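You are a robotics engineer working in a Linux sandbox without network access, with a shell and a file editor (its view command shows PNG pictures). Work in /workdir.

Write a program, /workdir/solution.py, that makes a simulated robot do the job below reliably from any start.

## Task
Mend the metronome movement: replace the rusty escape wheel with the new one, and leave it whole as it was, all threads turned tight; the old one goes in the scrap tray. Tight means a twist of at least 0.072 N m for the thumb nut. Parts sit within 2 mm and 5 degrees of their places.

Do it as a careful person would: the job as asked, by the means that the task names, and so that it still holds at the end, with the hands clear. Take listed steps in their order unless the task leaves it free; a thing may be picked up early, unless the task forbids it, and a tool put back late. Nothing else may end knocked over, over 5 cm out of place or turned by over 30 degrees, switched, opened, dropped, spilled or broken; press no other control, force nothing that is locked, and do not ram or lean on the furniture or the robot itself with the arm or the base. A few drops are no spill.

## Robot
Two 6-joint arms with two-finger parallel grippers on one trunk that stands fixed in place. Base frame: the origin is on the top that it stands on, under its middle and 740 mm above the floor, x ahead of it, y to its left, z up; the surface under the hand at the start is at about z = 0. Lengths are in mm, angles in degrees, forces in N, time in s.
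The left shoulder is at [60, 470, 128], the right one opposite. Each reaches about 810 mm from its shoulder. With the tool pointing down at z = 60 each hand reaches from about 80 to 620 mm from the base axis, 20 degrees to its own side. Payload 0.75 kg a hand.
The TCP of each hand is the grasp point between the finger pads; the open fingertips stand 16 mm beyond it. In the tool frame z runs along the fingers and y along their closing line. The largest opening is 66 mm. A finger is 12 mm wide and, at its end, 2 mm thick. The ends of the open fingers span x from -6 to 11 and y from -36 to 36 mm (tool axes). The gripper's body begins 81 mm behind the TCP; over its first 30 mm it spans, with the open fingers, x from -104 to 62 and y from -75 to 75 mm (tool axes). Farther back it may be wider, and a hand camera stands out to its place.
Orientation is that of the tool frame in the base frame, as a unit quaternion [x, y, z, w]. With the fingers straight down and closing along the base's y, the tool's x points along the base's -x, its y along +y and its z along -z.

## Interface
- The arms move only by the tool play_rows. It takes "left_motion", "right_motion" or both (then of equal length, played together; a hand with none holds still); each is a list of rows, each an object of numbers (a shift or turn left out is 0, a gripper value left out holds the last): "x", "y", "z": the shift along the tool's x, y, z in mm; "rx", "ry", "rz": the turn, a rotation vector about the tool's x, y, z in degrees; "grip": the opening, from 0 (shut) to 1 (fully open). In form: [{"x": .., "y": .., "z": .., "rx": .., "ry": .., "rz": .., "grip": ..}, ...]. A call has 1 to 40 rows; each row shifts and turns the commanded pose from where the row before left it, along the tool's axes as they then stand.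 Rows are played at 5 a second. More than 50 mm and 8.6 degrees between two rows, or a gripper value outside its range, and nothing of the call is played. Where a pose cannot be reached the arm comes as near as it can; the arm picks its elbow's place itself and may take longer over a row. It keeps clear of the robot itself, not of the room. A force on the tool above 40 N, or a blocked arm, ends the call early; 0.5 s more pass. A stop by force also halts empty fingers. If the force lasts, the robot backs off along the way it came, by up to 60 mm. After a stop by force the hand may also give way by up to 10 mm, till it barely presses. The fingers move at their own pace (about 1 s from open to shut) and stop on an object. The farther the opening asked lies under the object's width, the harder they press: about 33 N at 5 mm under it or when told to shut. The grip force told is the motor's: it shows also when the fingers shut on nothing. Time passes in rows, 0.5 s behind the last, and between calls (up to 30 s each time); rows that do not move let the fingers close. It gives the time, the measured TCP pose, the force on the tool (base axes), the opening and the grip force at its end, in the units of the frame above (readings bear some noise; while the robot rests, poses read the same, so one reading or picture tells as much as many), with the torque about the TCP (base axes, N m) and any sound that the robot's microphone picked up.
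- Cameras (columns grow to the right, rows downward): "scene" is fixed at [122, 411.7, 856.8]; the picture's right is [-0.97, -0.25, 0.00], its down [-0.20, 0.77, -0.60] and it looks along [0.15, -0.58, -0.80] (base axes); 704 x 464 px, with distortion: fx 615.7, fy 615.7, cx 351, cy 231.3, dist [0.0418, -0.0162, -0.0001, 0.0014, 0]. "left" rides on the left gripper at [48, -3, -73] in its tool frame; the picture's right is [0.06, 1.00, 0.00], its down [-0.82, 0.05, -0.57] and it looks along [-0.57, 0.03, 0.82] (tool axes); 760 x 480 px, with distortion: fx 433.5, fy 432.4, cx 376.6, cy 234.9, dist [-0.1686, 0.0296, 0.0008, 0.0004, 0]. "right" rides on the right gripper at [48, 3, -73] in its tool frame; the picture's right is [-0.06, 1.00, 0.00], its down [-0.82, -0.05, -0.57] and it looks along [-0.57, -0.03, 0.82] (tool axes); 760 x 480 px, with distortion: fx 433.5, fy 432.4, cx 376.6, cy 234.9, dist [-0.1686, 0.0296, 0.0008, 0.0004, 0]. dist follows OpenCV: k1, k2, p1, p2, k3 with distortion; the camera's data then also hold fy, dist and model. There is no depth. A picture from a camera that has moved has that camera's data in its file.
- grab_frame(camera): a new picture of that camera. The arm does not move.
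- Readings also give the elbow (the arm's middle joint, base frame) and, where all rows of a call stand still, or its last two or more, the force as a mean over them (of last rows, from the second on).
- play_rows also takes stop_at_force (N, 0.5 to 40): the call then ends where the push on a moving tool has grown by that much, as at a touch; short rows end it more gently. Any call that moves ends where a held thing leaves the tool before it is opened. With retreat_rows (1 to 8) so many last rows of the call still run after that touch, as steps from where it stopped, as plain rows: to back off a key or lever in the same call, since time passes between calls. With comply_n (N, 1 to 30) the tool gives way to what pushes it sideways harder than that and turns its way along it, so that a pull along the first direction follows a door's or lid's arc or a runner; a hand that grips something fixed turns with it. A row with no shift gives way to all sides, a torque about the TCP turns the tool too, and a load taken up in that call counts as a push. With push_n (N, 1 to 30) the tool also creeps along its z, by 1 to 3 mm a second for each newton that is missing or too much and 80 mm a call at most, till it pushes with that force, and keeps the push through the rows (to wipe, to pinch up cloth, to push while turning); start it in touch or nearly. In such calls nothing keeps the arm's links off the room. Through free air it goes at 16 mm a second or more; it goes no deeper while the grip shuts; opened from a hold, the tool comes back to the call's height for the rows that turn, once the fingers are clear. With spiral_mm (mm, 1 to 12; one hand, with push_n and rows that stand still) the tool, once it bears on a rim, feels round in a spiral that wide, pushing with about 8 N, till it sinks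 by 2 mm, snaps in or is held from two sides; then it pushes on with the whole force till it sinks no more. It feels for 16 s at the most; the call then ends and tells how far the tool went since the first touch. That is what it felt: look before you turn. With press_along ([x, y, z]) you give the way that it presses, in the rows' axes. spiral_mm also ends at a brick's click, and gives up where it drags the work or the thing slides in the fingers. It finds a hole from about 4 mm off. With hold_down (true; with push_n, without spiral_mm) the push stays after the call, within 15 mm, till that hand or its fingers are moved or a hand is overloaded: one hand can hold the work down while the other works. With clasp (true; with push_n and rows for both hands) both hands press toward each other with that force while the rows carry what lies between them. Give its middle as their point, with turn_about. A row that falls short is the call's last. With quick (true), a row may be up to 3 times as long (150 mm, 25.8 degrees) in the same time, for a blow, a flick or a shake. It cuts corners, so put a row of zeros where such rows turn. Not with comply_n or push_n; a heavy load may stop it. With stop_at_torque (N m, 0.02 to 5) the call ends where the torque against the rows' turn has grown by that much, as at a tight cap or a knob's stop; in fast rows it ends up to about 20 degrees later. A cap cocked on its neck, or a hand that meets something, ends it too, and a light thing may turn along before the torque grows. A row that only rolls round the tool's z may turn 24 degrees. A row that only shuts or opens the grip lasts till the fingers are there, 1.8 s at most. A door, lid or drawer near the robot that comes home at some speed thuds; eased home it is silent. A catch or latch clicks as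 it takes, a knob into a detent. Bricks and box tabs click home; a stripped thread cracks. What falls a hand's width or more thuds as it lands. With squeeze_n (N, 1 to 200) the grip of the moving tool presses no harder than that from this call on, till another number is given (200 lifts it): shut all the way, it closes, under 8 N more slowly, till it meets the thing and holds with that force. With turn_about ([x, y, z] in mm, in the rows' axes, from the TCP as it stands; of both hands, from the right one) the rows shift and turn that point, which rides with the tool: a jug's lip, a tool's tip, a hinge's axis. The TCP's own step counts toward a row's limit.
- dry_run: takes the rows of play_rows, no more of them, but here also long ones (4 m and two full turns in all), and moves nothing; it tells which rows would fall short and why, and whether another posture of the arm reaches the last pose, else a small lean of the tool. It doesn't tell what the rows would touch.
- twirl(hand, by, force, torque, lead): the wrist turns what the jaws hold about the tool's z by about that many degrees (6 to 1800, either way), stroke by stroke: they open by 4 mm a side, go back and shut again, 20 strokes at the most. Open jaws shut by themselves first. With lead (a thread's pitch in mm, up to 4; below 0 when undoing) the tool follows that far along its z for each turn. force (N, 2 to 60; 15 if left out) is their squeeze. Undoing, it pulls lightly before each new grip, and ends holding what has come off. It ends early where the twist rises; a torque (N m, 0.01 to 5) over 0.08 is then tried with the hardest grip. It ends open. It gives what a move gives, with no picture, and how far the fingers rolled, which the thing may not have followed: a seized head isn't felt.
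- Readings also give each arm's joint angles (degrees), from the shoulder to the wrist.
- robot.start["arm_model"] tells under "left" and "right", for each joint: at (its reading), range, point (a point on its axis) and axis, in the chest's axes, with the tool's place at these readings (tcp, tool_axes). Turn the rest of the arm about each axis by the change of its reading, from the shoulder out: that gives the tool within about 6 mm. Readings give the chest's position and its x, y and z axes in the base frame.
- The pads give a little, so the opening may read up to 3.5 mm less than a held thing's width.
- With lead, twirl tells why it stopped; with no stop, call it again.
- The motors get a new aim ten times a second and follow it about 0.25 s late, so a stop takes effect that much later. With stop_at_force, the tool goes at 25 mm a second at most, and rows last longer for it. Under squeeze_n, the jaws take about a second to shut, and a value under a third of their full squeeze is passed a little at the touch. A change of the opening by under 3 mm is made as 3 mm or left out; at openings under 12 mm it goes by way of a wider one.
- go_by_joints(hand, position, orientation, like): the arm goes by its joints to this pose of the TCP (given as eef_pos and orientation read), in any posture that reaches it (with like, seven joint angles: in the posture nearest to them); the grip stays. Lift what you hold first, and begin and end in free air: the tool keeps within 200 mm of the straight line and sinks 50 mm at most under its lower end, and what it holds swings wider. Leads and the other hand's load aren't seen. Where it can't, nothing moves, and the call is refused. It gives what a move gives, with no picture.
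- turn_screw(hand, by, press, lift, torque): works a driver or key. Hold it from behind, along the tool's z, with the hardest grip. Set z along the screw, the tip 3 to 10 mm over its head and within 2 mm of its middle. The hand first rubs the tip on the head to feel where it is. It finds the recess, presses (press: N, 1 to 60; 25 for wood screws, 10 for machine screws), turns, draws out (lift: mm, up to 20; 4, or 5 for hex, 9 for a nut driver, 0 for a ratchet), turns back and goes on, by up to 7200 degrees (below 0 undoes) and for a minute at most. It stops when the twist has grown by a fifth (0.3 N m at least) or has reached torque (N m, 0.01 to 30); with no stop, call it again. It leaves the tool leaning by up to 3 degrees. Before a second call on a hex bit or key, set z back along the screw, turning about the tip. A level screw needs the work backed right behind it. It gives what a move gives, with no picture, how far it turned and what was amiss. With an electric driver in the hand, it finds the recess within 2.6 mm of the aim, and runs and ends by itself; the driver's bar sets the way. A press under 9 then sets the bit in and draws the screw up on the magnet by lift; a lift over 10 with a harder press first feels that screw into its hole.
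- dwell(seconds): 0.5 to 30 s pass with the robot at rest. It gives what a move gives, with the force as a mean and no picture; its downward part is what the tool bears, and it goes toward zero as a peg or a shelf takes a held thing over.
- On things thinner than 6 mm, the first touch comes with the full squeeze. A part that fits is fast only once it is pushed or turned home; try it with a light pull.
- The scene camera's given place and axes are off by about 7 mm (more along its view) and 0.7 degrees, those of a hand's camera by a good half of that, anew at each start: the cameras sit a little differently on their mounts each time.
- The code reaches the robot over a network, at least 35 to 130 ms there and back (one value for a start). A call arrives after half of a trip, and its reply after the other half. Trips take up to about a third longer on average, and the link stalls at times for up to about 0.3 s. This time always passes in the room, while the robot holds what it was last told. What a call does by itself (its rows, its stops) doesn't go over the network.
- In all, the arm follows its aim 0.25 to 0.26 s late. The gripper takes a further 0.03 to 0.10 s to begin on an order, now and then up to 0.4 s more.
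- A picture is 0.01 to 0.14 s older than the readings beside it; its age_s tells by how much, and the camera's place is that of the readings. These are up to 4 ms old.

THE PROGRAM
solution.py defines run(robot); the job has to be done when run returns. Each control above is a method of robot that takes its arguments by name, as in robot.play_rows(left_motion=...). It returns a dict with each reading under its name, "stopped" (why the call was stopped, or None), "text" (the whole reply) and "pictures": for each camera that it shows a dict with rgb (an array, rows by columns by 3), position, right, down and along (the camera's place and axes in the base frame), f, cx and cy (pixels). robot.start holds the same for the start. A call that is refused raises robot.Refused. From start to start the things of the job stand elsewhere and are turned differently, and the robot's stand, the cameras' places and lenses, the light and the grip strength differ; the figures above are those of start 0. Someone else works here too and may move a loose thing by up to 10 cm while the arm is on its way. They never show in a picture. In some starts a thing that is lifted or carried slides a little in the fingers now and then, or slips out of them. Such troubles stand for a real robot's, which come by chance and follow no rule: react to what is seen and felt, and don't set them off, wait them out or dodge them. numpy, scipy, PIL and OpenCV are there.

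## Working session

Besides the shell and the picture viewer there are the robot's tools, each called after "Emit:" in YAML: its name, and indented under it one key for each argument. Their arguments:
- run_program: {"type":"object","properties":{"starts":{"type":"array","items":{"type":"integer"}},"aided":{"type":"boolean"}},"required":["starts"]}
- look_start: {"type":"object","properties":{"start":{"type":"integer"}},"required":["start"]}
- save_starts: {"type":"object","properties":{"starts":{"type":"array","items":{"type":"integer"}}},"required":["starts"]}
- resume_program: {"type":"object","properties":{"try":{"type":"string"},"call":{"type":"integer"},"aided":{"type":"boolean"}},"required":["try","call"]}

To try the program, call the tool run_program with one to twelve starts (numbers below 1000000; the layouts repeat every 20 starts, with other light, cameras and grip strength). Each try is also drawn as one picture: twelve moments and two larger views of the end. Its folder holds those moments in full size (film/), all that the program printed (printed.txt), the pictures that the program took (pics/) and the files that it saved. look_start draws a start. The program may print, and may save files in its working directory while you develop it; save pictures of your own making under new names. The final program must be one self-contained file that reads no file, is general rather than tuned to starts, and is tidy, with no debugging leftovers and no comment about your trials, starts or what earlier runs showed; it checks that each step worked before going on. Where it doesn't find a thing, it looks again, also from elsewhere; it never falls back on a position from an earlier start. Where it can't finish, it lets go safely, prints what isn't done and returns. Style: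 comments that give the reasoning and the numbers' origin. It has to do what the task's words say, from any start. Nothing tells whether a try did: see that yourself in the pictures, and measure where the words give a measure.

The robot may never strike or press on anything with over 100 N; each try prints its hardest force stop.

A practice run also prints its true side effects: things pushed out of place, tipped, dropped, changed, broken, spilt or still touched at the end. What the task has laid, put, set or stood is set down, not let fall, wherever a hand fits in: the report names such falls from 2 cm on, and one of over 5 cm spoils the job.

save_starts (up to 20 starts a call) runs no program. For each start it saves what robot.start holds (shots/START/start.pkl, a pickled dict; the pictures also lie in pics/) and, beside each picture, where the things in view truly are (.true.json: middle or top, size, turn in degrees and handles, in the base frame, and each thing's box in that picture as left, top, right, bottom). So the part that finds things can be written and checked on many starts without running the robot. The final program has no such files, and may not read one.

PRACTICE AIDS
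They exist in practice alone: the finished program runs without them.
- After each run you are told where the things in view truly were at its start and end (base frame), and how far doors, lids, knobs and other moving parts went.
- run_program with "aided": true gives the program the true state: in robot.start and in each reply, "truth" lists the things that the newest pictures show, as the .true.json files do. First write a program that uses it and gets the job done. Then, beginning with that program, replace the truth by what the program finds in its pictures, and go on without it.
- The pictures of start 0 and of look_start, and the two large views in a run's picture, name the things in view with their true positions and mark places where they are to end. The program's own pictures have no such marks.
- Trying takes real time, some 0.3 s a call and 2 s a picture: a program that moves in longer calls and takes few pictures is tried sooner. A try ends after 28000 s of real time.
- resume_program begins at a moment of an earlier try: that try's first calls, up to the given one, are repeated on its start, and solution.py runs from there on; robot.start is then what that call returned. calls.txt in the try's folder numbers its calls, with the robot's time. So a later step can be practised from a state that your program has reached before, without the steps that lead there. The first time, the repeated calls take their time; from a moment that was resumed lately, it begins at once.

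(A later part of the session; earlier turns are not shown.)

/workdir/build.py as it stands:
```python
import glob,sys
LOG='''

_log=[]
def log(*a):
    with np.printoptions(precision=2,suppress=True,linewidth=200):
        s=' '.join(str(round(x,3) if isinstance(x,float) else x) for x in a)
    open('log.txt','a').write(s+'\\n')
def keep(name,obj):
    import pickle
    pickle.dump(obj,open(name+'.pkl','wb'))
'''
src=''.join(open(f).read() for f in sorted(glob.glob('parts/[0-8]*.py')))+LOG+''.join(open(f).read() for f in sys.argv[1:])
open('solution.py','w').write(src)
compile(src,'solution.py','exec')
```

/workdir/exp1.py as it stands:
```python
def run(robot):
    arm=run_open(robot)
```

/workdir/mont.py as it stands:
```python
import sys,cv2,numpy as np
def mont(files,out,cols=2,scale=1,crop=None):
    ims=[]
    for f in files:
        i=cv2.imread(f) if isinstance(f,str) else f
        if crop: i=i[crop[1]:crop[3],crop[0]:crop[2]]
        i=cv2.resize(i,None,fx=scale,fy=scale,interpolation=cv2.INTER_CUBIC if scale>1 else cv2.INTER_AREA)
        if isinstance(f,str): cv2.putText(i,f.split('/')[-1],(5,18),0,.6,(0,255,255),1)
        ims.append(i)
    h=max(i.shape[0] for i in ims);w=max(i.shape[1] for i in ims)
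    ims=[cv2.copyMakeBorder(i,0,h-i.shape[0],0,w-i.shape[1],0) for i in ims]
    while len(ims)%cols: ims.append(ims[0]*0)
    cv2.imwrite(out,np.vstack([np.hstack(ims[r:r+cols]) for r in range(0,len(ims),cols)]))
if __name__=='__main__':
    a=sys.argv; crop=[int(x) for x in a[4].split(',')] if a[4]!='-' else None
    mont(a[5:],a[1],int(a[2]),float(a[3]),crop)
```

```bash
cd /workdir && ls && wc -l parts/* expc.py exp1.py dev.py build.py
```

```text
an1.py
an2.py
an3.py
ba0.py
base.py
build.py
calib.py
dev.py
exp1.py
exp2.py
exp_id.py
expc.py
fits0.pkl
fits1.pkl
id1.py
id2.py
id3.py
id4.py
id5.py
kin.py
model0.py
mont.py
mounts.pkl
parts
pics
plt.py
runs
shots
show.py
solution.py
start0
t1.py
t2.py
t3.py
t4.py
vis.py
   80 parts/10_geometry.py
  228 parts/20_tracker.py
   68 parts/25_shapes.py
  346 parts/30_arm.py
   89 expc.py
    2 exp1.py
   21 dev.py
   15 build.py
  849 total
```

```bash
cd /workdir && cat parts/0* parts/10_geometry.py parts/20_tracker.py parts/25_shapes.py
```

```text
import cv2
import numpy as np
from scipy.spatial import ConvexHull
from scipy.spatial.transform import Rotation


# --------------------------------------------------------------------------------------
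# Rigid poses: 4 x 4 matrices, lengths in mm, angles in degrees.
# --------------------------------------------------------------------------------------

UP = np.array([0.0, 0.0, 1.0])


def rotation(vector):
    return Rotation.from_rotvec(np.array(vector, float), degrees=True).as_matrix()


def rotvec(matrix):
    return Rotation.from_matrix(matrix).as_rotvec(degrees=True)


def pose(R=None, p=(0, 0, 0)):
    T = np.eye(4)
    if R is not None:
        T[:3, :3] = R
    T[:3, 3] = p
    return T


def shift(x=0.0, y=0.0, z=0.0):
    return pose(None, (x, y, z))


def spin(degrees):
    return pose(rotation((0, 0, degrees)))


def inverse(T):
    return pose(T[:3, :3].T, -T[:3, :3].T @ T[:3, 3])


def carry(T, points):
    return np.asarray(points, float) @ T[:3, :3].T + T[:3, 3]


def nudge(step, pivot=(0, 0, 0)):
    """The pose that turns by step[3:] about the pivot and then shifts by step[:3]."""
    R = rotation(step[3:])
    return pose(R, np.asarray(step[:3]) + pivot - R @ np.asarray(pivot, float))


def offset(T, pivot=(0, 0, 0)):
    """The inverse of nudge."""
    return np.r_[carry(T, pivot) - pivot, rotvec(T[:3, :3])]


def unit(v):
    v = np.asarray(v, float)
    return v / np.maximum(np.linalg.norm(v, axis=-1, keepdims=True), 1e-9)


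def norm(v):
    return float(np.linalg.norm(v))


def angle_between(a, b):
    return float(np.degrees(np.arccos(np.clip(unit(a) @ unit(b), -1, 1))))


def swing(a, b):
    """The smallest rotation that takes direction a to direction b."""
    return rotation(unit(np.cross(a, b)) * angle_between(a, b))


def heading(v):
    return float(np.degrees(np.arctan2(v[1], v[0])))


def wrap(degrees, period=360.0):
    return (degrees + period / 2) % period - period / 2


# --------------------------------------------------------------------------------------
# Seeing: a wire model of a thing is laid over the edges in a picture.
# --------------------------------------------------------------------------------------

class Shape:
    """A wire model: points along its edges, upright rods, and convex solids that hide things."""

    STEP = 1.2          # mm between edge points: some 5 px at working distance

    def __init__(self, pivot=(0, 0, 0)):
        self.pivot = np.array(pivot, float)
        self.points = np.zeros((0, 3))
        self.tangents = np.zeros((0, 3))
        self.rods = []
        self.solids = []

    def add(self, points, tangents):
        self.points = np.vstack([self.points, points])
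        self.tangents = np.vstack([self.tangents, np.broadcast_to(unit(tangents), points.shape)])
        return self

    def line(self, a, b, step=STEP):
        a, b = np.array(a, float), np.array(b, float)
        n = max(1, int(norm(b - a) / step))
        return self.add(a + np.outer((np.arange(n) + 1.0) / (n + 1), b - a), b - a)

    def outline(self, corners, z, step=STEP):
        for a, b in zip(corners, corners[1:] + corners[:1]):
            self.line((*a, z), (*b, z), step)
        return self

    def circle(self, x, y, r, z):
        a = np.linspace(0, 2 * np.pi, max(12, int(2 * np.pi * r / self.STEP)), endpoint=False)
        return self.add(np.c_[x + r * np.cos(a), y + r * np.sin(a), z + 0 * a],
                        np.c_[-np.sin(a), np.cos(a), 0 * a])

    def solid(self, corners):
        self.solids.append(np.unique(ConvexHull(corners).equations.round(6), axis=0))
        return self

    def prism(self, corners, z0, z1, step=STEP):
        for c in corners:
            self.line((*c, z0), (*c, z1), step)
        self.solid([(*c, z) for c in corners for z in (z0, z1)])
        return self.outline(corners, z0, step).outline(corners, z1, step)

    def cylinder(self, x, y, r, z0, z1, rims=(0, 1)):
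        a = np.radians(np.arange(0, 360, 30))
        self.solid([(x + r * np.cos(t), y + r * np.sin(t), z) for t in a for z in (z0, z1)])
        self.rods.append((x, y, r, z0, z1))
        for k in rims:
            self.circle(x, y, r, (z0, z1)[k])
        return self

    def joined(self, other, place=(0, 0, 0)):
        both = Shape(self.pivot).add(self.points, self.tangents)
        both.add(other.points + place, other.tangents)
        x, y, z = place
        both.rods = self.rods + [(a + x, b + y, r, z0 + z, z1 + z) for a, b, r, z0, z1 in other.rods]
        both.solids = self.solids + [np.c_[s[:, :3], s[:, 3] - s[:, :3] @ place] for s in other.solids]
        return both

    def edges(self, eye):
        """Edge points and their directions, with the rods' outlines as seen from eye."""
        seen = Shape().add(self.points, self.tangents)
        for x, y, r, z0, z1 in self.rods:
            to_eye = eye[:2] - (x, y)
            if norm(to_eye) > 3 * r:
                for side in (-1, 1):
                    a = np.radians(heading(to_eye)) + side * np.arccos(r / norm(to_eye))
                    foot = (x + r * np.cos(a), y + r * np.sin(a))
                    seen.line((*foot, z0), (*foot, z1))
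        return seen.points, seen.tangents

    def hides(self, points, eye, margin):
        """Which points lie, seen from eye, behind a solid grown by margin."""
        hidden = np.zeros(len(points), bool)
        for planes in self.solids:
            height = points @ planes[:, :3].T + planes[:, 3] - margin
            rate = (eye - points) @ planes[:, :3].T
            with np.errstate(divide="ignore", invalid="ignore"):
                cut = -height / rate
            enter = np.where(rate < 0, cut, 0).max(axis=1)
            leave = np.where(rate > 0, cut, 1).min(axis=1)
            hidden |= np.maximum(enter, 0) < np.minimum(leave, 1)
        return hidden


class Fit:
    """A shape's pose in the camera's frame, and how well the picture bears it out."""

    def __init__(self, T, matched, shown, info):
        self.T, self.matched, self.shown, self.info = T, matched, shown, info
        self.share = matched / max(shown, 1)


class Picture:
    EDGE = 0.022        # the least change of log colour per pixel that counts as an edge

    def __init__(self, shot):
        self.rgb = shot["rgb"]
        self.height, self.width = self.rgb.shape[:2]
        self.focal = np.array([shot["f"], shot.get("fy", shot["f"])])
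        self.centre = np.array([shot["cx"], shot["cy"]])
        self.dist = np.array(shot.get("dist", np.zeros(5)), float)
        self.given = pose(Rotation.from_matrix(
            np.array([shot["right"], shot["down"], shot["along"]]).T).as_matrix(), shot["position"])
        # In log colour an edge is as strong in shade as in light; the 14 keeps the grain of
        # dark parts down.
        self.log = cv2.GaussianBlur(np.log(self.rgb.astype(np.float32) + 14), (0, 0), 0.7)

    def project(self, points):
        xy = points[:, :2] / np.maximum(points[:, 2:], 1.0)
        x, y = xy.T
        k1, k2, p1, p2, k3 = self.dist
        r2 = np.minimum(x * x + y * y, 2.5)
        xy = xy * (1 + r2 * (k1 + r2 * (k2 + r2 * k3)))[:, None] + np.c_[
            2 * p1 * x * y + p2 * (r2 + 2 * x * x), p1 * (r2 + 2 * y * y) + 2 * p2 * x * y]
        return xy * self.focal + self.centre

    def rays(self, pixels):
        K = np.diag([*self.focal, 1.0])
        K[:2, 2] = self.centre
        xy = cv2.undistortPointsIter(np.array(pixels, float).reshape(-1, 1, 2), K, self.dist, None,
                                     None, (cv2.TERM_CRITERIA_COUNT, 20, 0))[:, 0]
        return np.c_[xy, np.ones(len(xy))]

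    def inside(self, pixels, border=4):
        return np.all((pixels > border) & (pixels < (self.width - 1 - border, self.height - 1 - border)), axis=1)

    def sample(self, image, pixels):
        pixels = pixels.astype(np.float32)
        return cv2.remap(image, pixels[..., 0], pixels[..., 1], cv2.INTER_LINEAR,
                         borderMode=cv2.BORDER_REPLICATE)

    def visible(self, shape, T, blockers=()):
        """The shape's edge points in view, their pixels, and the edges' normals in the picture."""
        eye = inverse(T)[:3, 3]
        points, tangents = shape.edges(eye)
        ahead = carry(T, points)
        keep = (ahead[:, 2] > 15) & self.inside(self.project(ahead))
        keep &= np.abs(np.sum(tangents * unit(points - eye), axis=1)) < 0.96     # not end-on
        points, tangents = points[keep], tangents[keep]
        keep = ~shape.hides(points, eye, -0.15)
        for blocker, place in blockers:
            back = inverse(place)
            keep &= ~blocker.hides(carry(back @ T, points), back[:3, 3], 0.3)
        points, tangents = points[keep], tangents[keep]
        pixels = self.project(carry(T, points))
        along = unit(self.project(carry(T, points + 0.1 * tangents)) - pixels)
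        return points, pixels, along[:, ::-1] * (1, -1)

    def profiles(self, pixels, normals, reach):
        """Edge strength at each pixel from -reach to reach along the normals."""
        steps = np.arange(-reach - 1, reach + 2)
        line = pixels[:, None] + steps[None, :, None] * normals[:, None]
        along = (normals[:, ::-1] * (1, -1))[:, None]
        colour = sum(self.sample(self.log, line + k * along) for k in (-1.5, 0, 1.5)) / 3
        return np.sqrt(np.mean((colour[:, 2:] - colour[:, :-2]) ** 2, axis=2)) / 2

    def nearest_edges(self, pixels, normals, reach):
        """How far along its normal each point's edge lies, and whether there is one."""
        s = self.profiles(pixels, normals, reach + 1)
        left, mid, right = s[:, :-2], s[:, 1:-1], s[:, 2:]
        steps = np.arange(-reach, reach + 1)
        worth = ((mid >= left) & (mid > right) & (mid > self.EDGE)) * mid / (mid + 4 * self.EDGE)
        worth = worth * np.exp(-0.5 * (steps / (0.6 * reach)) ** 2)
        best = worth.argmax(axis=1)
        a, b, c = (v[np.arange(len(s)), best] for v in (left, mid, right))
        fine = np.clip(0.5 * (a - c) / np.minimum(a - 2 * b + c, -1e-6), -0.5, 0.5)
        return steps[best] + fine, (worth.max(axis=1) > 0) * b / (b + 2 * self.EDGE)

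    def slopes(self, shape, T, points, pixels, normals):
        """Pixels that the edges move along their normals per mm and per degree of the shape."""
        moved = (self.project(carry(T @ nudge(0.01 * e, shape.pivot), points)) for e in np.eye(6))
        return np.array([np.sum((m - pixels) * normals, axis=1) / 0.01 for m in moved]).T

    def refine(self, shape, T, sigma, blockers=(), reaches=(7, 5, 4, 3, 2, 2), prior=None):
        """Robust least squares on the edges. sigma (mm and degrees, the shape's axes) tells how
        far the shape may be from the prior pose."""
        prior = T if prior is None else prior
        stiffness = np.diag(1 / np.asarray(sigma, float) ** 2)
        for reach in reaches:
            points, pixels, normals = self.visible(shape, T, blockers)
            if len(points) < 8:
                return Fit(T, 0, len(points), np.zeros((6, 6)))
            gap, strength = self.nearest_edges(pixels, normals, reach)
            J = self.slopes(shape, T, points, pixels, normals)
            away = offset(inverse(prior) @ T, shape.pivot)
            step = np.zeros(6)
            for width in (reach, 0.6 * reach, 0.4 * reach, 0.4 * reach):
                miss = gap - J @ step
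                # Neighbouring points err alike, so each counts as if it scattered by 1.5 px.
                weight = strength / (1 + (miss / width) ** 2) ** 2 / 1.5 ** 2
                info = J.T @ (J * weight[:, None])
                step = np.linalg.solve(info + stiffness, J.T @ (weight * gap) - stiffness @ away)
            T = T @ nudge(step, shape.pivot)
        return Fit(T, float(np.sum((strength > 0) * np.exp(-0.5 * (miss / 0.9) ** 2))), len(points), info)

    def slides(self, shape, T, blockers, radius, count):
        """Poses slid across the picture, by up to radius pixels, to where most edges fit."""
        _, pixels, normals = self.visible(shape, T, blockers)
        if len(pixels) < 8:
            return []
        pad = radius + 1
        gx, gy = (cv2.Sobel(self.log, cv2.CV_32F, *d) / 8 for d in ((1, 0), (0, 1)))
        xx, xy, yy = (np.pad(v.mean(axis=2), pad) for v in (gx * gx, gx * gy, gy * gy))
        scale = xx + yy + (2 * self.EDGE) ** 2
        # Twice the edge's angle, so that its two senses count alike and crossing edges count against.
        cos2, sin2 = (cv2.GaussianBlur(v / scale, (0, 0), 1.2) for v in (xx - yy, 2 * xy))
        score = np.zeros((2 * radius + 1,) * 2, np.float32)
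        for (u, v), (a, b) in zip(pixels.round().astype(int) + 1, normals):
            window = np.s_[v:v + 2 * radius + 1, u:u + 2 * radius + 1]
            score += cos2[window] * float(a * a - b * b) + sin2[window] * float(2 * a * b)
        peaks = np.argwhere(score == cv2.dilate(score, np.ones((7, 7))))
        peaks = peaks[np.argsort(-score[tuple(peaks.T)])[:count]]
        middle = pixels.mean(axis=0)
        depth = carry(T, shape.pivot)[2]
        return [shift(*(depth * np.diff(self.rays([middle, middle + peak[::-1] - radius]), axis=0)[0])) @ T
                for peak in peaks]

    def locate(self, shape, T, sigma, blockers=(), radius=0, count=3):
        """The best fit from the guess T and from its most promising slides."""
        starts = [T] + (self.slides(shape, T, blockers, radius, count) if radius else [])
        fits = [self.refine(shape, start, sigma, blockers, prior=T) for start in starts]
        return max(fits, key=lambda fit: fit.matched - 0.3 * fit.shown)


# --------------------------------------------------------------------------------------
# The things' shapes, measured in close pictures. The movement's frame has its origin on the
# table under the middle of its base, y along its length toward the two nuts that stand side by side.
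# --------------------------------------------------------------------------------------

BOARD = 13.0                            # height of the workboard's top
PLATE_FOOT, PLATE_TOP = 58.0, 59.9
NUT_RADIUS, NUT_HEIGHT = 7.36, 11.0
STUD_TOP = 69.0
STUDS = [(-18.95, -38.84), (-21.0, 38.24), (21.0, 38.24)]
ESCAPE, CENTRE, BARREL = (3.96, -18.72), (-6.05, -3.2), (0.0, 20.35)     # the arbors
KNOB, KNOB_HALF, KNOB_TOP = (13.08, 5.4), 6.75, 74.0
OUTLINE = [(-27, -45.5), (12.3, -45.5), (27, -30.75), (27, 45.5), (-27, 45.5)]


def box(x, y, half_x, half_y):
    return [(x - half_x, y - half_y), (x + half_x, y - half_y), (x + half_x, y + half_y), (x - half_x, y + half_y)]


def frame_shape():
    shape = Shape((0, 0, 55))
    base = box(0, 0, 41.7, 59.6)
    shape.outline(base, 30, 2.5).solid([(*c, z) for c in base for z in (BOARD, 30)])
    shape.prism(OUTLINE, 30, 32.1, 2)
    for x, y in STUDS:
        shape.cylinder(x, y, 3.7, 32.1, PLATE_FOOT, (0,))
    return shape


def plate_shape():
    """Its origin is on its underside."""
    top, knob = PLATE_TOP - PLATE_FOOT, KNOB_TOP - PLATE_FOOT
    shape = Shape((0, 0, top)).prism(OUTLINE, 0, top).prism(box(*KNOB, KNOB_HALF, KNOB_HALF), top, knob)
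    shape.outline([(9.61, -35.53), (20.88, -25.7), (20.88, -7.77), (9.61, -7.77)], top)
    for x, y in (ESCAPE, CENTRE, BARREL):
        shape.circle(x, y, 2.15, top)
    return shape.circle(*KNOB, 2, knob + 0.2)


def nut_shape():
    """Its origin is the middle of its underside."""
    shape = Shape((0, 0, NUT_HEIGHT)).cylinder(0, 0, NUT_RADIUS, 0, NUT_HEIGHT, (1,))
    return shape.circle(0, 0, 2.06, NUT_HEIGHT)


def finger_shape(width):
    """The fingers' outlines as their own camera sees them, in the tool's frame."""
    shape = Shape((0, 0, 16))
    for side, flare in ((-1, 15.4), (1, 16.8)):
        def at(x, y, z):
            return x, side * (width / 2 + y), z
        shape.line(at(8.7, 1.65, 16), at(14.7, flare, -15)).line(at(-1.2, -0.15, 16), at(-19.9, 5.2, -35))
        shape.line(at(8.7, -0.15, 16), at(-1.2, -0.15, 16), 0.5).line(at(8.7, 0.05, 16), at(8.7, 1.45, 16), 0.3)
    return shape


def finger_solids(width):
    shape = Shape()
    for side in (-1, 1):
        shape.solid([(x, side * (width / 2 + y), z) for x, y, z in (
            (9.2, -0.4, 16.5), (-1.7, -0.4, 16.5), (9.2, 2.2, 16.5), (-1.7, 2.2, 16.5),
            (25, 3, -60), (25, 42, -60), (-30, 7, -60), (-30, 42, -60))])
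    return shape


FRAME, PLATE, NUT = frame_shape(), plate_shape(), nut_shape()cat: 'parts/0*': No such file or directory
```

```bash
cd /workdir && cat parts/30_arm.py
```

```text
# --------------------------------------------------------------------------------------
# The arm: its geometry, its friction, and where it truly is.
# --------------------------------------------------------------------------------------

OPENING = 66.0                          # mm between the open fingers
TIP = 16.0                              # mm from the TCP to the fingertips
DOWN = np.diag([-1.0, 1.0, -1.0])       # fingers down, closing along y


class Trouble(Exception):
    """A step did not work, and trying again did not help."""


class Chain:
    """Kinematics of one arm in the base frame, from the start's arm model."""

    JOINTS = [0, 1, 3, 4, 5, 6]         # the third of the seven readings belongs to no joint

    def __init__(self, model, chest):
        self.at, self.range, points, axes = (
            np.array(model[key], float)[self.JOINTS] for key in ("at", "range", "point", "axis"))
        self.points, self.axes = points + chest, unit(axes)
        self.end = pose(Rotation.from_matrix(np.transpose(model["tool_axes"])).as_matrix(),
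                        np.add(model["tcp"], chest))

    def links(self, q):
        """A point on each joint's axis, the axes, and the tool's pose."""
        T, points, axes = np.eye(4), [], []
        for R, p, a in zip(rotation(self.axes * (q - self.at)[:, None]), self.points, self.axes):
            points.append(carry(T, p))
            axes.append(T[:3, :3] @ a)
            T = T @ pose(R, p - R @ p)
        return np.array(points), np.array(axes), T @ self.end

    def tool(self, q):
        return self.links(q)[2]

    def gap(self, q, goal):
        """The way from the tool to the goal, and the Jacobian, in mm and degrees."""
        points, axes, T = self.links(q)
        J = np.c_[np.radians(np.cross(axes, T[:3, 3] - points)), axes].T
        return offset(goal @ inverse(T), T[:3, 3]), J

    def solve(self, goal, q):
        for _ in range(30):
            miss, J = self.gap(q, goal)
            if np.abs(miss).max() < 1e-3:
                return q
            step = np.linalg.lstsq(J, miss, rcond=None)[0]
            q = q + step * min(1, 20 / np.abs(step).max())
        return None

    def joints(self, coarse, tool):
        """The joint angles are told to 0.1 degrees, a millimetre at the tool; the told pose
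        refines them. Each reading is weighed by its rounding and noise."""
        miss, J = self.gap(coarse, tool)
        scatter = np.repeat([0.07, 0.05], 3)
        A = np.vstack([J / scatter[:, None], np.eye(6) / 0.03])
        return coarse + np.linalg.lstsq(A, np.r_[miss / scatter, np.zeros(6)], rcond=None)[0]

    def sag(self, q):
        """Degrees by which the wrist's two joints bend, unread, under the hand's weight."""
        points, axes, T = self.links(q)
        weights = [(4.4, (points[4] + points[5]) / 2), (6.9, carry(T, (-8, 0, -85)))]     # N, mm
        torque = sum(np.cross(centre - points[4], -weight * UP) for weight, centre in weights) / 1000
        return (axes @ torque) * (0, 0, 0, 0.5, 0.33, 0)                                  # degrees per N m


class Friction:
    """A joint stays put while its aim is within a band about it, but for a slow creep toward the
    aim. Every moving call scatters the aims by about a millimetre at the tool, so a joint that
    slips lands coarsely, while one that only creeps can be steered finely. The middle and width
    of each band are learnt from every free move by a Kalman filter."""

    CREEP = np.array([12.0, 25.0, 13.0, 10.0, 9.0, 15.0])           # s, time constants
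    BAND = np.array([0.16, 0.8, 0.6, 0.3, 0.35, 0.3])               # degrees, usual half widths
    SCATTER = np.array([0.06, 0.15, 0.2, 0.13, 0.17, 0.16])         # degrees, of the aims

    def __init__(self):
        self.middle, self.band = np.zeros(6), self.BAND.copy()
        self.cov = np.array([np.diag([0.3, 0.25 * b]) ** 2 for b in self.BAND])

    def doubt(self, degrees):
        self.cov[:, 0, 0] += np.square(degrees)

    def follow(self, q, aims, middle, band):
        for aim in aims:
            pull = aim - middle - q
            held = np.clip(pull, -band, band)
            q = q + pull - held + held * 0.2 / self.CREEP            # a row lasts 0.2 s
        return q

    def learn(self, before, aims, after):
        aims = list(aims) + [aims[-1]] * 3                          # the pause behind the last row
        travel = np.abs(np.diff([before] + aims, axis=0)).sum(axis=0).max()
        self.doubt(self.SCATTER * (0.1 + 0.1 * np.sqrt(travel)))
        expected, *others = (self.follow(before, aims, self.middle + a, self.band + b)
                             for a, b in ((0, 0), (0.05, 0), (0, 0.05)))
        H = np.transpose([(other - expected) / 0.05 for other in others])
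        spread = np.einsum("jab,jb->ja", self.cov, H)
        shaken = min(travel / 10, 1)
        total = np.sum(H * spread, axis=1) + self.SCATTER ** 2 * (H[:, 0] ** 2 + shaken ** 2) + 0.015 ** 2
        surprise = np.clip(after - expected, -2.5 * np.sqrt(total), 2.5 * np.sqrt(total))
        gain = spread / total[:, None]
        self.middle = self.middle + gain[:, 0] * surprise
        self.band = np.clip(self.band + gain[:, 1] * surprise, 0.5 * self.BAND, 1.6 * self.BAND)
        self.cov = self.cov - gain[:, :, None] * spread[:, None, :]

    def lead(self, step, seconds, share=0.6):
        """How far from a joint its aim should lie for it to creep by step in that time."""
        return self.middle + np.clip(step * self.CREEP / seconds, -share * self.BAND, share * self.BAND)


class Calibration:
    """Where the hand, its camera and the movement truly are: an iterated Kalman filter on the
    joints' zero errors, the camera's seat, the base's height and tilt, the movement's place (it
    stands loose on the board) and a small rest that holds only near the present posture. The
    priors are the errors that the robot's description gives."""

    JOINTS, SEAT, BASE, PLACE, REST = slice(0, 6), slice(6, 12), slice(12, 15), slice(15, 18), slice(18, 24)
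    REST_SIGMA = np.array([0.3, 0.3, 0.4, 0.12, 0.12, 0.1])
    PIVOT = np.array([0.0, 0.0, TIP])

    def __init__(self, chain, camera):
        self.chain, self.camera = chain, camera
        self.x = np.zeros(24)
        self.cov = np.diag(np.r_[0.01, 0.8, 0.8, 3, 1.5, 3.5, 3.5, 3.5, 3.5, 0.4, 0.5, 0.3,
                                 1.5, 0.05, 0.05, 20, 20, 6, self.REST_SIGMA] ** 2)
        self.last = None

    def base(self, x=None):
        return nudge(np.r_[0, 0, (self.x if x is None else x)[self.BASE], 0])

    def place(self, x=None):
        east, north, yaw = (self.x if x is None else x)[self.PLACE]
        return shift(east, north) @ spin(yaw)

    def jolt(self, mm, degrees):
        """The movement may have slid by about this much."""
        self.cov[self.PLACE, self.PLACE] += np.diag([mm, mm, degrees]) ** 2

    def tool(self, q, x=None):
        x = self.x if x is None else x
        T = self.base(x) @ self.chain.tool(q + x[self.JOINTS] + self.chain.sag(q))
        return nudge(x[self.REST], carry(T, self.PIVOT)) @ T

    def mount(self, x=None):
        return nudge((self.x if x is None else x)[self.SEAT], self.PIVOT) @ self.camera

    def eye(self, q, x=None):
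        return self.tool(q, x) @ self.mount(x)

    def solve(self, goal, q):
        """The joint readings at which the tool is truly at the goal, or None."""
        goal = inverse(nudge(self.x[self.REST], carry(goal, self.PIVOT)) @ self.base()) @ goal
        q = self.chain.solve(goal, q)
        return None if q is None else q - self.x[self.JOINTS] - self.chain.sag(q)

    def moved(self, q):
        """The rest is forgotten over some 60 mm or 60 degrees."""
        T = self.chain.tool(q)
        if self.last is not None:
            keep = np.ones(24)
            keep[self.REST] = np.exp(-(norm(offset(inverse(self.last) @ T)) / 60) ** 2)
            self.x = self.x * keep
            self.cov = self.cov * np.outer(keep, keep)
            self.cov[self.REST, self.REST] += np.diag(self.REST_SIGMA ** 2 * (1 - keep[-1] ** 2))
        self.last = T

    def slopes(self, miss, x):
        here = miss(x)
        return here, np.transpose([(here - miss(x + 0.01 * e)) / 0.01 for e in np.eye(24)])

    def spread(self, expected, pivot):
        """The standard deviations of a shape's expected pose in the camera, in the shape's axes."""
        back = inverse(expected(self.x))
        H = self.slopes(lambda x: offset(back @ expected(x), pivot), self.x)[1]
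        return np.sqrt(np.diag(H @ self.cov @ H.T))

    def learn(self, expected, fit, pivot, floor):
        """Takes in a fit of a shape whose pose in the camera should be expected(x). No fit is
        trusted beyond floor (mm and degrees), as the wire models are not perfect."""
        noise = np.linalg.inv(fit.info + 1e-4 * np.eye(6)) + np.diag(np.square(floor))
        x = self.x
        for _ in range(3):
            miss, H = self.slopes(lambda x: offset(inverse(expected(x)) @ fit.T, pivot), x)
            gain = self.cov @ H.T @ np.linalg.inv(H @ self.cov @ H.T + noise)
            x = self.x + gain @ (miss + H @ (x - self.x))
        self.x, self.cov = x, self.cov - gain @ H @ self.cov


class Arm:
    """One arm. Poses are those of the true tool, in the base frame as this arm reckons it."""

    def __init__(self, robot, side):
        self.robot, self.side = robot, side
        self.chain = Chain(robot.start["arm_model"][side], robot.start["chest position"])
        self.friction = Friction()
        self.read(robot.start)
        self.command = self.reading
        self.calibration = Calibration(self.chain, inverse(self.reading) @ Picture(
            robot.start["pictures"][side]).given)

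    def read(self, reply):
        def value(name):
            return reply[f"{self.side}_{name}"]
        self.reading = pose(Rotation.from_quat(value("orientation")).as_matrix(), value("eef_pos"))
        self.q = self.chain.joints(np.array(value("joint angles"))[Chain.JOINTS], self.reading)
        self.width = value("grip_width")
        self.reply = reply

    @property
    def tool(self):
        return self.calibration.tool(self.q)

    @property
    def eye(self):
        return self.calibration.eye(self.q)

    @property
    def place(self):
        return self.calibration.place()

    def solve(self, goal, margin=6):
        """The usual posture (elbow up, wrist not flipped) for a goal, or None if it is out of reach."""
        local = inverse(self.calibration.base()) @ goal
        way = local[:3, 3] - 200 * local[:3, 2] - self.chain.points[0]       # shoulder to wrist
        now = self.chain.points[4] - self.chain.points[0]
        turn = wrap(heading(way) - heading(now)) * self.chain.axes[0, 2]
        q = np.array([self.chain.at[0] + turn, 20, 80, 0, 80, 0])
        q[5] = -heading((inverse(self.chain.tool(q)) @ local)[:2, 0])
        q = self.calibration.solve(goal, q)
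        if q is None:
            return None
        q[5] = wrap(q[5])
        inside = np.all((q > self.chain.range[:, 0] + margin) & (q < self.chain.range[:, 1] - margin))
        return q if inside else None

    def rows(self, aims):
        """One row for each aim (joint angles)."""
        rows = []
        for aim in aims:
            T = self.chain.tool(aim)
            step = offset(inverse(self.command) @ T)
            if np.abs(step).max() < 0.06:       # the robot takes so small a row for standing still
                step = np.zeros(6)
            rows.append(dict(zip(("x", "y", "z", "rx", "ry", "rz"), step.tolist())))
            self.command = self.command @ nudge(step)
        return rows

    def rolls(self, degrees, pace=24):
        """Rows that turn the last joint alone; positive is anticlockwise seen from behind the hand."""
        count = int(np.ceil(abs(degrees) / pace))
        self.command = self.command @ spin(-degrees)
        return [{"rz": -float(degrees) / count} for _ in range(count)]

    @staticmethod
    def grips(width):
        return [{"grip": float(np.clip(width / OPENING, 0, 1))}]

    def send(self, rows, **options):
        """Plays the rows; False if they were stopped."""
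        self.read(self.robot.play_rows(**{f"{self.side}_motion": rows}, **options))
        log("play", self.side, len(rows), "t", self.reply["t"], "pos", self.tool[:3, 3], "w", self.width, self.reply["stopped"])
        if self.reply["stopped"]:
            self.command = self.reading
            self.friction.doubt(0.4)
        return not self.reply["stopped"]

    def play(self, aims, grip=None, free=True, **options):
        """free: nothing is touched on the way, so that the move tells about the friction."""
        for first in range(0, len(aims), 40):
            before, part = self.q, aims[first:first + 40]
            rows = self.rows(part)
            if grip is not None:
                rows[0].update(self.grips(grip)[0])
            if not self.send(rows, **options):
                return False
            if free:
                self.friction.learn(before, part, self.q)
        return True

    def line(self, goal, speed):
        """Joint angles, row by row, along a straight line to the goal, easing in and out."""
        end, start = self.solve(goal, margin=2), self.tool
        if end is None:
            raise Trouble("a place is out of reach")
        # The easing's top speed is 1.5 times its mean; a row may turn by 8.6 degrees.
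        turn = np.abs(np.diff(self.chain.links((self.q + end) / 2)[1].T * (end - self.q), n=0).sum(axis=1))
        count = int(np.ceil(1.5 * max(norm(goal[:3, 3] - start[:3, 3]) / speed * 5, norm(turn) / 6))) + 1
        path = []
        for s in np.arange(1, count + 1) / count:
            s = s * s * (3 - 2 * s)
            q = self.q + s * (end - self.q)
            between = pose(self.calibration.tool(q)[:3, :3], (1 - s) * start[:3, 3] + s * goal[:3, 3])
            straight = self.calibration.solve(between, q)
            path.append(q if straight is None else straight)
        return path

    def move(self, goal, speed=120, grip=None, **options):
        """A straight move at up to speed mm/s. Each joint's aim leads by its band, and ends in
        the band's middle, so that the arm then stands still."""
        path = self.line(goal, speed)
        way = np.clip((path[-1] - self.q) / (0.3 * self.friction.band), -1, 1)
        steps = np.diff([self.q] + path, axis=0)
        leads = [np.where(np.abs(step) > 0.02, np.sign(step), way) for step in steps]
        for k in range(1, len(leads)):
            leads[k] = np.where(np.abs(steps[k]) > 0.02, leads[k], leads[k - 1])
        aims = [q + self.friction.middle + lead * self.friction.band for q, lead in zip(path, leads)]
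        return self.play(aims + aims[-1:] + [path[-1] + self.friction.middle], grip, **options)

    def miss(self, goal, point):
        """How far a point of the tool is from its goal, and the turn that is missing."""
        return offset(goal @ inverse(self.tool), carry(self.tool, point))

    def levers(self, q, point):
        """mm that a point of the tool moves for each joint's degree."""
        points, axes, T = self.chain.links(q)
        return np.radians(np.cross(axes, carry(T, point) - points)).T

    def settle(self, goal, across=0.4, along=0.8, point=(0, 0, TIP), tries=24):
        """Small pushes until a point of the tool is within these bounds of its goal. The wrist's
        joints only stick or jump, so they are pushed only when well off, and the three big
        joints make up for them. Each call ends at rest, so any may be the last."""
        end = self.calibration.solve(goal, self.q)
        friction = self.friction
        for count in range(tries):
            miss = self.miss(goal, point)
            slack = 1 + max(count - 6, 0) / 10
            if end is None or (norm(miss[:2]) < across * slack and abs(miss[2]) < along * slack
                               and norm(miss[3:]) < (0.45 + across / 2) * slack):
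                break
            step = end - self.q
            step[3:] *= np.abs(step[3:]) > 0.25 + across / 4
            J = self.levers(self.q, point)
            step[:3] = np.linalg.solve(J[:, :3], miss[:3] - J[:, 3:] @ step[3:])
            # A short push overshoots by about as much as it exceeds the band.
            lead = 0.8 * friction.band * np.clip(step / (0.06, 0.12, 0.15, 0.1, 0.1, 0.1), -1, 1) + 0.6 * step
            self.play([self.q + friction.middle + lead] * 2 + [self.q + friction.middle + step])
        log("settle", count, miss)

    def look(self):
        self.calibration.moved(self.q)
        return Picture(self.robot.grab_frame(camera=self.side)["pictures"][self.side])
```

```bash
cd /workdir && cat expc.py exp1.py dev.py build.py mont.py
```

```text
def hand(p,yaw=0,lean=(0,0,0)):
    return pose(rotation(lean)@rotation((0,0,yaw))@DOWN,p)
def whole(nuts=(0,1,2),plate=True):
    S=FRAME
    if plate: S=S.joined(PLATE,(0,0,PLATE_FOOT))
    for k in nuts: S=S.joined(NUT,(*STUDS[k],60))
    return S
def seat(arm,pic):
    cal=arm.calibration; S=finger_shape(arm.width); ex=lambda x:inverse(cal.mount(x))
    f=pic.locate(S,ex(cal.x),[4,4,4,.5,.5,.3],(),30)
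    f=pic.refine(S,f.T,[4,4,4,.5,.5,.3],prior=ex(cal.x))
    log('fingers',f.share,f.shown)
    cal.learn(ex,f,S.pivot,[.05,.05,.2,.2,.2,.2]); log('seat',cal.x[6:12])
N=[0]
def snap(arm,tag,**k):
    pic=arm.look(); N[0]+=1
    keep('s%02d_%s'%(N[0],tag),dict(rgb=pic.rgb,focal=pic.focal,centre=pic.centre,dist=pic.dist,eye=inverse(arm.place)@arm.eye,place=arm.place,mount=arm.calibration.mount(),w=arm.width,q=arm.q,**k)); return pic
def sight(arm,S,tag='m'):
    pic=snap(arm,tag); cal=arm.calibration; ex=lambda x:inverse(cal.eye(arm.q,x))@cal.place(x)
    sg=cal.spread(ex,S.pivot); bl=[(finger_solids(arm.width),inverse(cal.mount()))]; T=ex(cal.x)
    sg=np.maximum(sg*2,[1,1,1,.5,.5,.5])
    if sg[:3].max()>5:
        fits=[pic.locate(S,T@nudge([0,0,dz,0,0,a],S.pivot),sg,bl,70,2) for a in (-5,0,5) for dz in (-5,5)]
        f=max(fits,key=lambda f:f.matched-.3*f.shown); f=pic.refine(S,f.T,sg,bl)
    else: f=pic.locate(S,T,sg,bl,15 if sg[:3].max()>1.5 else 0,2)
    log('sight',tag,'share',f.share,f.shown,'sg',sg,'innov',offset(inverse(T)@f.T,S.pivot))
    if f.share>.5: cal.learn(ex,f,S.pivot,[.08,.08,.2,.12,.12,.06])
    log('   x',cal.x[:6],cal.x[12:18],cal.x[18:])
    return pic
def begin(robot):
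    y0=[t for t in robot.start['truth'] if t['name']=='movement frame'][0]['centre'][1]
    A={h:Arm(robot,h) for h in ['left','right']}
    for a in A.values(): a.calibration.x[15:17]=300,y0
    sg=1 if y0>-10 else -1
    arm,other=(A['left'],A['right']) if sg>0 else (A['right'],A['left'])
    other.move(hand([300,-330*sg,250]),200)
    arm.move(arm.place@hand([0,0,150],-40*sg),200)
    seat(arm,arm.look())
    S=whole(); sight(arm,S)
    for p,yaw,lean in [((0,0,120),50,(0,0,0)),((0,0,120),-130,(0,0,0)),((-20,20*sg,125),-60,(-12*sg,-12,0)),((10,-10*sg,110),-10,(8*sg,5,0))]:
        arm.move(arm.place@hand(p,yaw*sg,lean),150); sight(arm,S)
    return arm,other,sg
def state(arm,tag):
    o=arm.reply; h=arm.side
    log(tag,'tool',offset(inverse(arm.place)@arm.tool@inverse(hand([0,0,0],heading(-arm.tool[:2,0])))),'yaw',heading(-arm.tool[:2,0]),'w',arm.width,'gf',o[h+'_grip_force'],'F',o[h+'_contact_force'],'T',o[h+'_ft_torque'],'cmd-q',arm.chain.solve(arm.command,arm.q)-arm.q-arm.friction.middle)
    log('   ',[l for l in o['text'].split('\n') if not l.startswith(('left_','right_','chest'))])

PAD=np.array([3.,0,12])
def sweep(arm,centre,q7,press=0,pace=22):
    """aims for a sweep of the last joint to q7 with the pad point on the axis through centre"""
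    n=int(np.ceil(abs(q7-arm.q[5])/pace))+1; aims=[]; F=arm.friction
    q=arm.q.copy(); J=arm.levers(q,(0,0,12))[:2,3:5]; prev=q.copy()
    for a in np.linspace(arm.q[5],q7,n+1)[1:]:
        q[5]=a; q[3:5]+=np.linalg.solve(J,(centre-carry(arm.calibration.tool(q),PAD))[:2])
        aims.append(q+F.middle+np.r_[0,press,0,.5*F.band[3:5]*np.clip((q-prev)[3:5]/.1,-1,1),0]); prev=q.copy()
    return aims+[q+F.middle+np.r_[0,press,0,0,0,0]]
def nutz(arm,pic,k,z):
    T=inverse(arm.eye)@arm.place@shift(*STUDS[k],z); bl=[(finger_solids(arm.width),inverse(arm.calibration.mount()))]
    f=max((pic.refine(NUT,T@shift(0,0,d),[.15,.15,3,.1,.1,.1],bl,(4,3,2,2)) for d in (-2,0,2)),key=lambda f:f.matched)
    o=offset(inverse(T)@f.T); log('nut',f.share,o[:2],z+o[2]); return z+o[2]
def yaw_for(arm,p,q7):
    return q7-arm.solve(hand(p,0))[5]
def unscrew(arm,k,S):
    c=carry(arm.place,[*STUDS[k],78.5]); yaw=yaw_for(arm,c,-163)
    arm.move(hand(c+[0,0,22],yaw),grip=24); sight(arm,S); c=carry(arm.place,[*STUDS[k],78.5])
    arm.move(hand(c,yaw),40); arm.settle(hand(c,yaw),1.2,1)
    for i in range(9):
        arm.play(sweep(arm,c,-163),quick=True)
        arm.send(arm.grips(0),squeeze_n=15)
        arm.play(sweep(arm,c,163),free=False,quick=True); state(arm,'turned')
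        if i==8: break
        arm.send(arm.grips(22)); arm.play(sweep(arm,c,-163),quick=True); state(arm,'back')
        c[2]=min(c[2]+.63,83); arm.settle(hand(c,yaw),2.5,1,(0,0,0))
    arm.move(shift(0,0,18)@arm.tool,20); state(arm,'lifted')
def run_open(robot):
    arm,other,sg=begin(robot)
    for k,spot in ((2,(75,75)),(1,(-70,70)),(0,(-70,20))):
        unscrew(arm,k,whole(range(k)))
        p=carry(arm.place,[*spot,105]); yaw=yaw_for(arm,p,0)
        arm.move(hand(p,yaw)); snap(arm,'nut'); p[2]=13+18.5+4; arm.move(hand(p,yaw),80); p[2]-=4.5; arm.move(hand(p,yaw),15); state(arm,'down'); snap(arm,'nutdown')
        arm.send(arm.grips(26)); p[2]=105; arm.move(hand(p,yaw)); snap(arm,'nutparked')
    G=arm.place@hand([*KNOB,79],-90)@shift(-3)
    arm.move(shift(0,0,25)@G,grip=26); sight(arm,whole(())); G=arm.place@hand([*KNOB,79],-90)@shift(-3)
    arm.move(G,40); arm.settle(G); arm.send(arm.grips(0),squeeze_n=30); state(arm,'plate'); snap(arm,'plate')
    for dz in (4,8,14,30): arm.move(shift(0,0,dz)@G,15); state(arm,'plate up'); snap(arm,'plate')
    G=shift(90,10,0)@G; arm.move(shift(0,0,30)@G); arm.move(shift(0,0,-41)@G,80); arm.move(shift(0,0,-45.5)@G,15); snap(arm,'platedown'); arm.send(arm.grips(26)); arm.move(shift(0,0,30)@G,grip=66); snap(arm,'plateparked')
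    for p,yaw,lean in [((0,0,100),-90,(0,0,0)),((0,-20,90),0,(0,0,0)),((0,-20,90),90,(0,0,0)),((0,-20,90),-170,(0,0,0)),((-20,-10,92),-60,(-12,-20,0)),((-35,-20,90),0,(0,-30,0)),((0,20,92),-90,(-30,0,0))]:
        arm.move(arm.place@hand(p,yaw,lean),150); sight(arm,FRAME,'in')
    return arm
def run(robot):
    arm=run_open(robot)
import glob,pickle,sys
for f in sorted(glob.glob('/workdir/parts/[0-8]*.py')): exec(compile(open(f).read(),f,'exec'))
from mont import mont
np.set_printoptions(precision=2,suppress=True,linewidth=200)
def overlay(pic,items,box=None,s=2):
    box=box or (0,0,pic.width,pic.height); x0,y0,x1,y1=[int(v) for v in box]; x0=max(x0,0);y0=max(y0,0)
    im=cv2.resize(pic.rgb[y0:y1,x0:x1,::-1],None,fx=s,fy=s,interpolation=cv2.INTER_CUBIC)
    for shape,T,bl in items:
        pts,px,n=pic.visible(shape,T,bl)
        if len(pts)==0: continue
        g,st=pic.nearest_edges(px,n,2)
        for (u,v),a,b in zip(px,g,st):
            cv2.circle(im,(int(((u-x0+.5)*s-.5)*16),int(((v-y0+.5)*s-.5)*16)),14,(0,255,0) if b>0 and abs(a)<1 else (255,0,255),-1,cv2.LINE_AA,4)
    return im
def readT(o,h): return pose(Rotation.from_quat(o[h+'_orientation']).as_matrix(),o[h+'_eef_pos'])
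def loadsnap(f):
    d=pickle.load(open(f,'rb'))
    p=Picture(dict(rgb=d['rgb'],f=d['focal'][0],fy=d['focal'][1],cx=d['centre'][0],cy=d['centre'][1],dist=d['dist'],right=[1,0,0],down=[0,1,0],along=[0,0,1],position=[0,0,0]))
    p.d=d; p.eye=d['eye']; p.mount=d['mount']; p.w=d['w']; p.bl=[(finger_solids(d['w']),inverse(d['mount']))]; return p
def snaps(run,pat='*'): return [loadsnap(f) for f in sorted(glob.glob(f'/workdir/runs/{run}/s[0-9]*_{pat}.pkl'))]
def crop(p,box,s): return overlay(p,[],box,s)
import glob,sys
LOG='''

_log=[]
def log(*a):
    with np.printoptions(precision=2,suppress=True,linewidth=200):
        s=' '.join(str(round(x,3) if isinstance(x,float) else x) for x in a)
    open('log.txt','a').write(s+'\\n')
def keep(name,obj):
    import pickle
    pickle.dump(obj,open(name+'.pkl','wb'))
'''
src=''.join(open(f).read() for f in sorted(glob.glob('parts/[0-8]*.py')))+LOG+''.join(open(f).read() for f in sys.argv[1:])
open('solution.py','w').write(src)
compile(src,'solution.py','exec')
import sys,cv2,numpy as np
def mont(files,out,cols=2,scale=1,crop=None):
    ims=[]
    for f in files:
        i=cv2.imread(f) if isinstance(f,str) else f
        if crop: i=i[crop[1]:crop[3],crop[0]:crop[2]]
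        i=cv2.resize(i,None,fx=scale,fy=scale,interpolation=cv2.INTER_CUBIC if scale>1 else cv2.INTER_AREA)
        if isinstance(f,str): cv2.putText(i,f.split('/')[-1],(5,18),0,.6,(0,255,255),1)
        ims.append(i)
    h=max(i.shape[0] for i in ims);w=max(i.shape[1] for i in ims)
    ims=[cv2.copyMakeBorder(i,0,h-i.shape[0],0,w-i.shape[1],0) for i in ims]
    while len(ims)%cols: ims.append(ims[0]*0)
    cv2.imwrite(out,np.vstack([np.hstack(ims[r:r+cols]) for r in range(0,len(ims),cols)]))
if __name__=='__main__':
    a=sys.argv; crop=[int(x) for x in a[4].split(',')] if a[4]!='-' else None
    mont(a[5:],a[1],int(a[2]),float(a[3]),crop)
```

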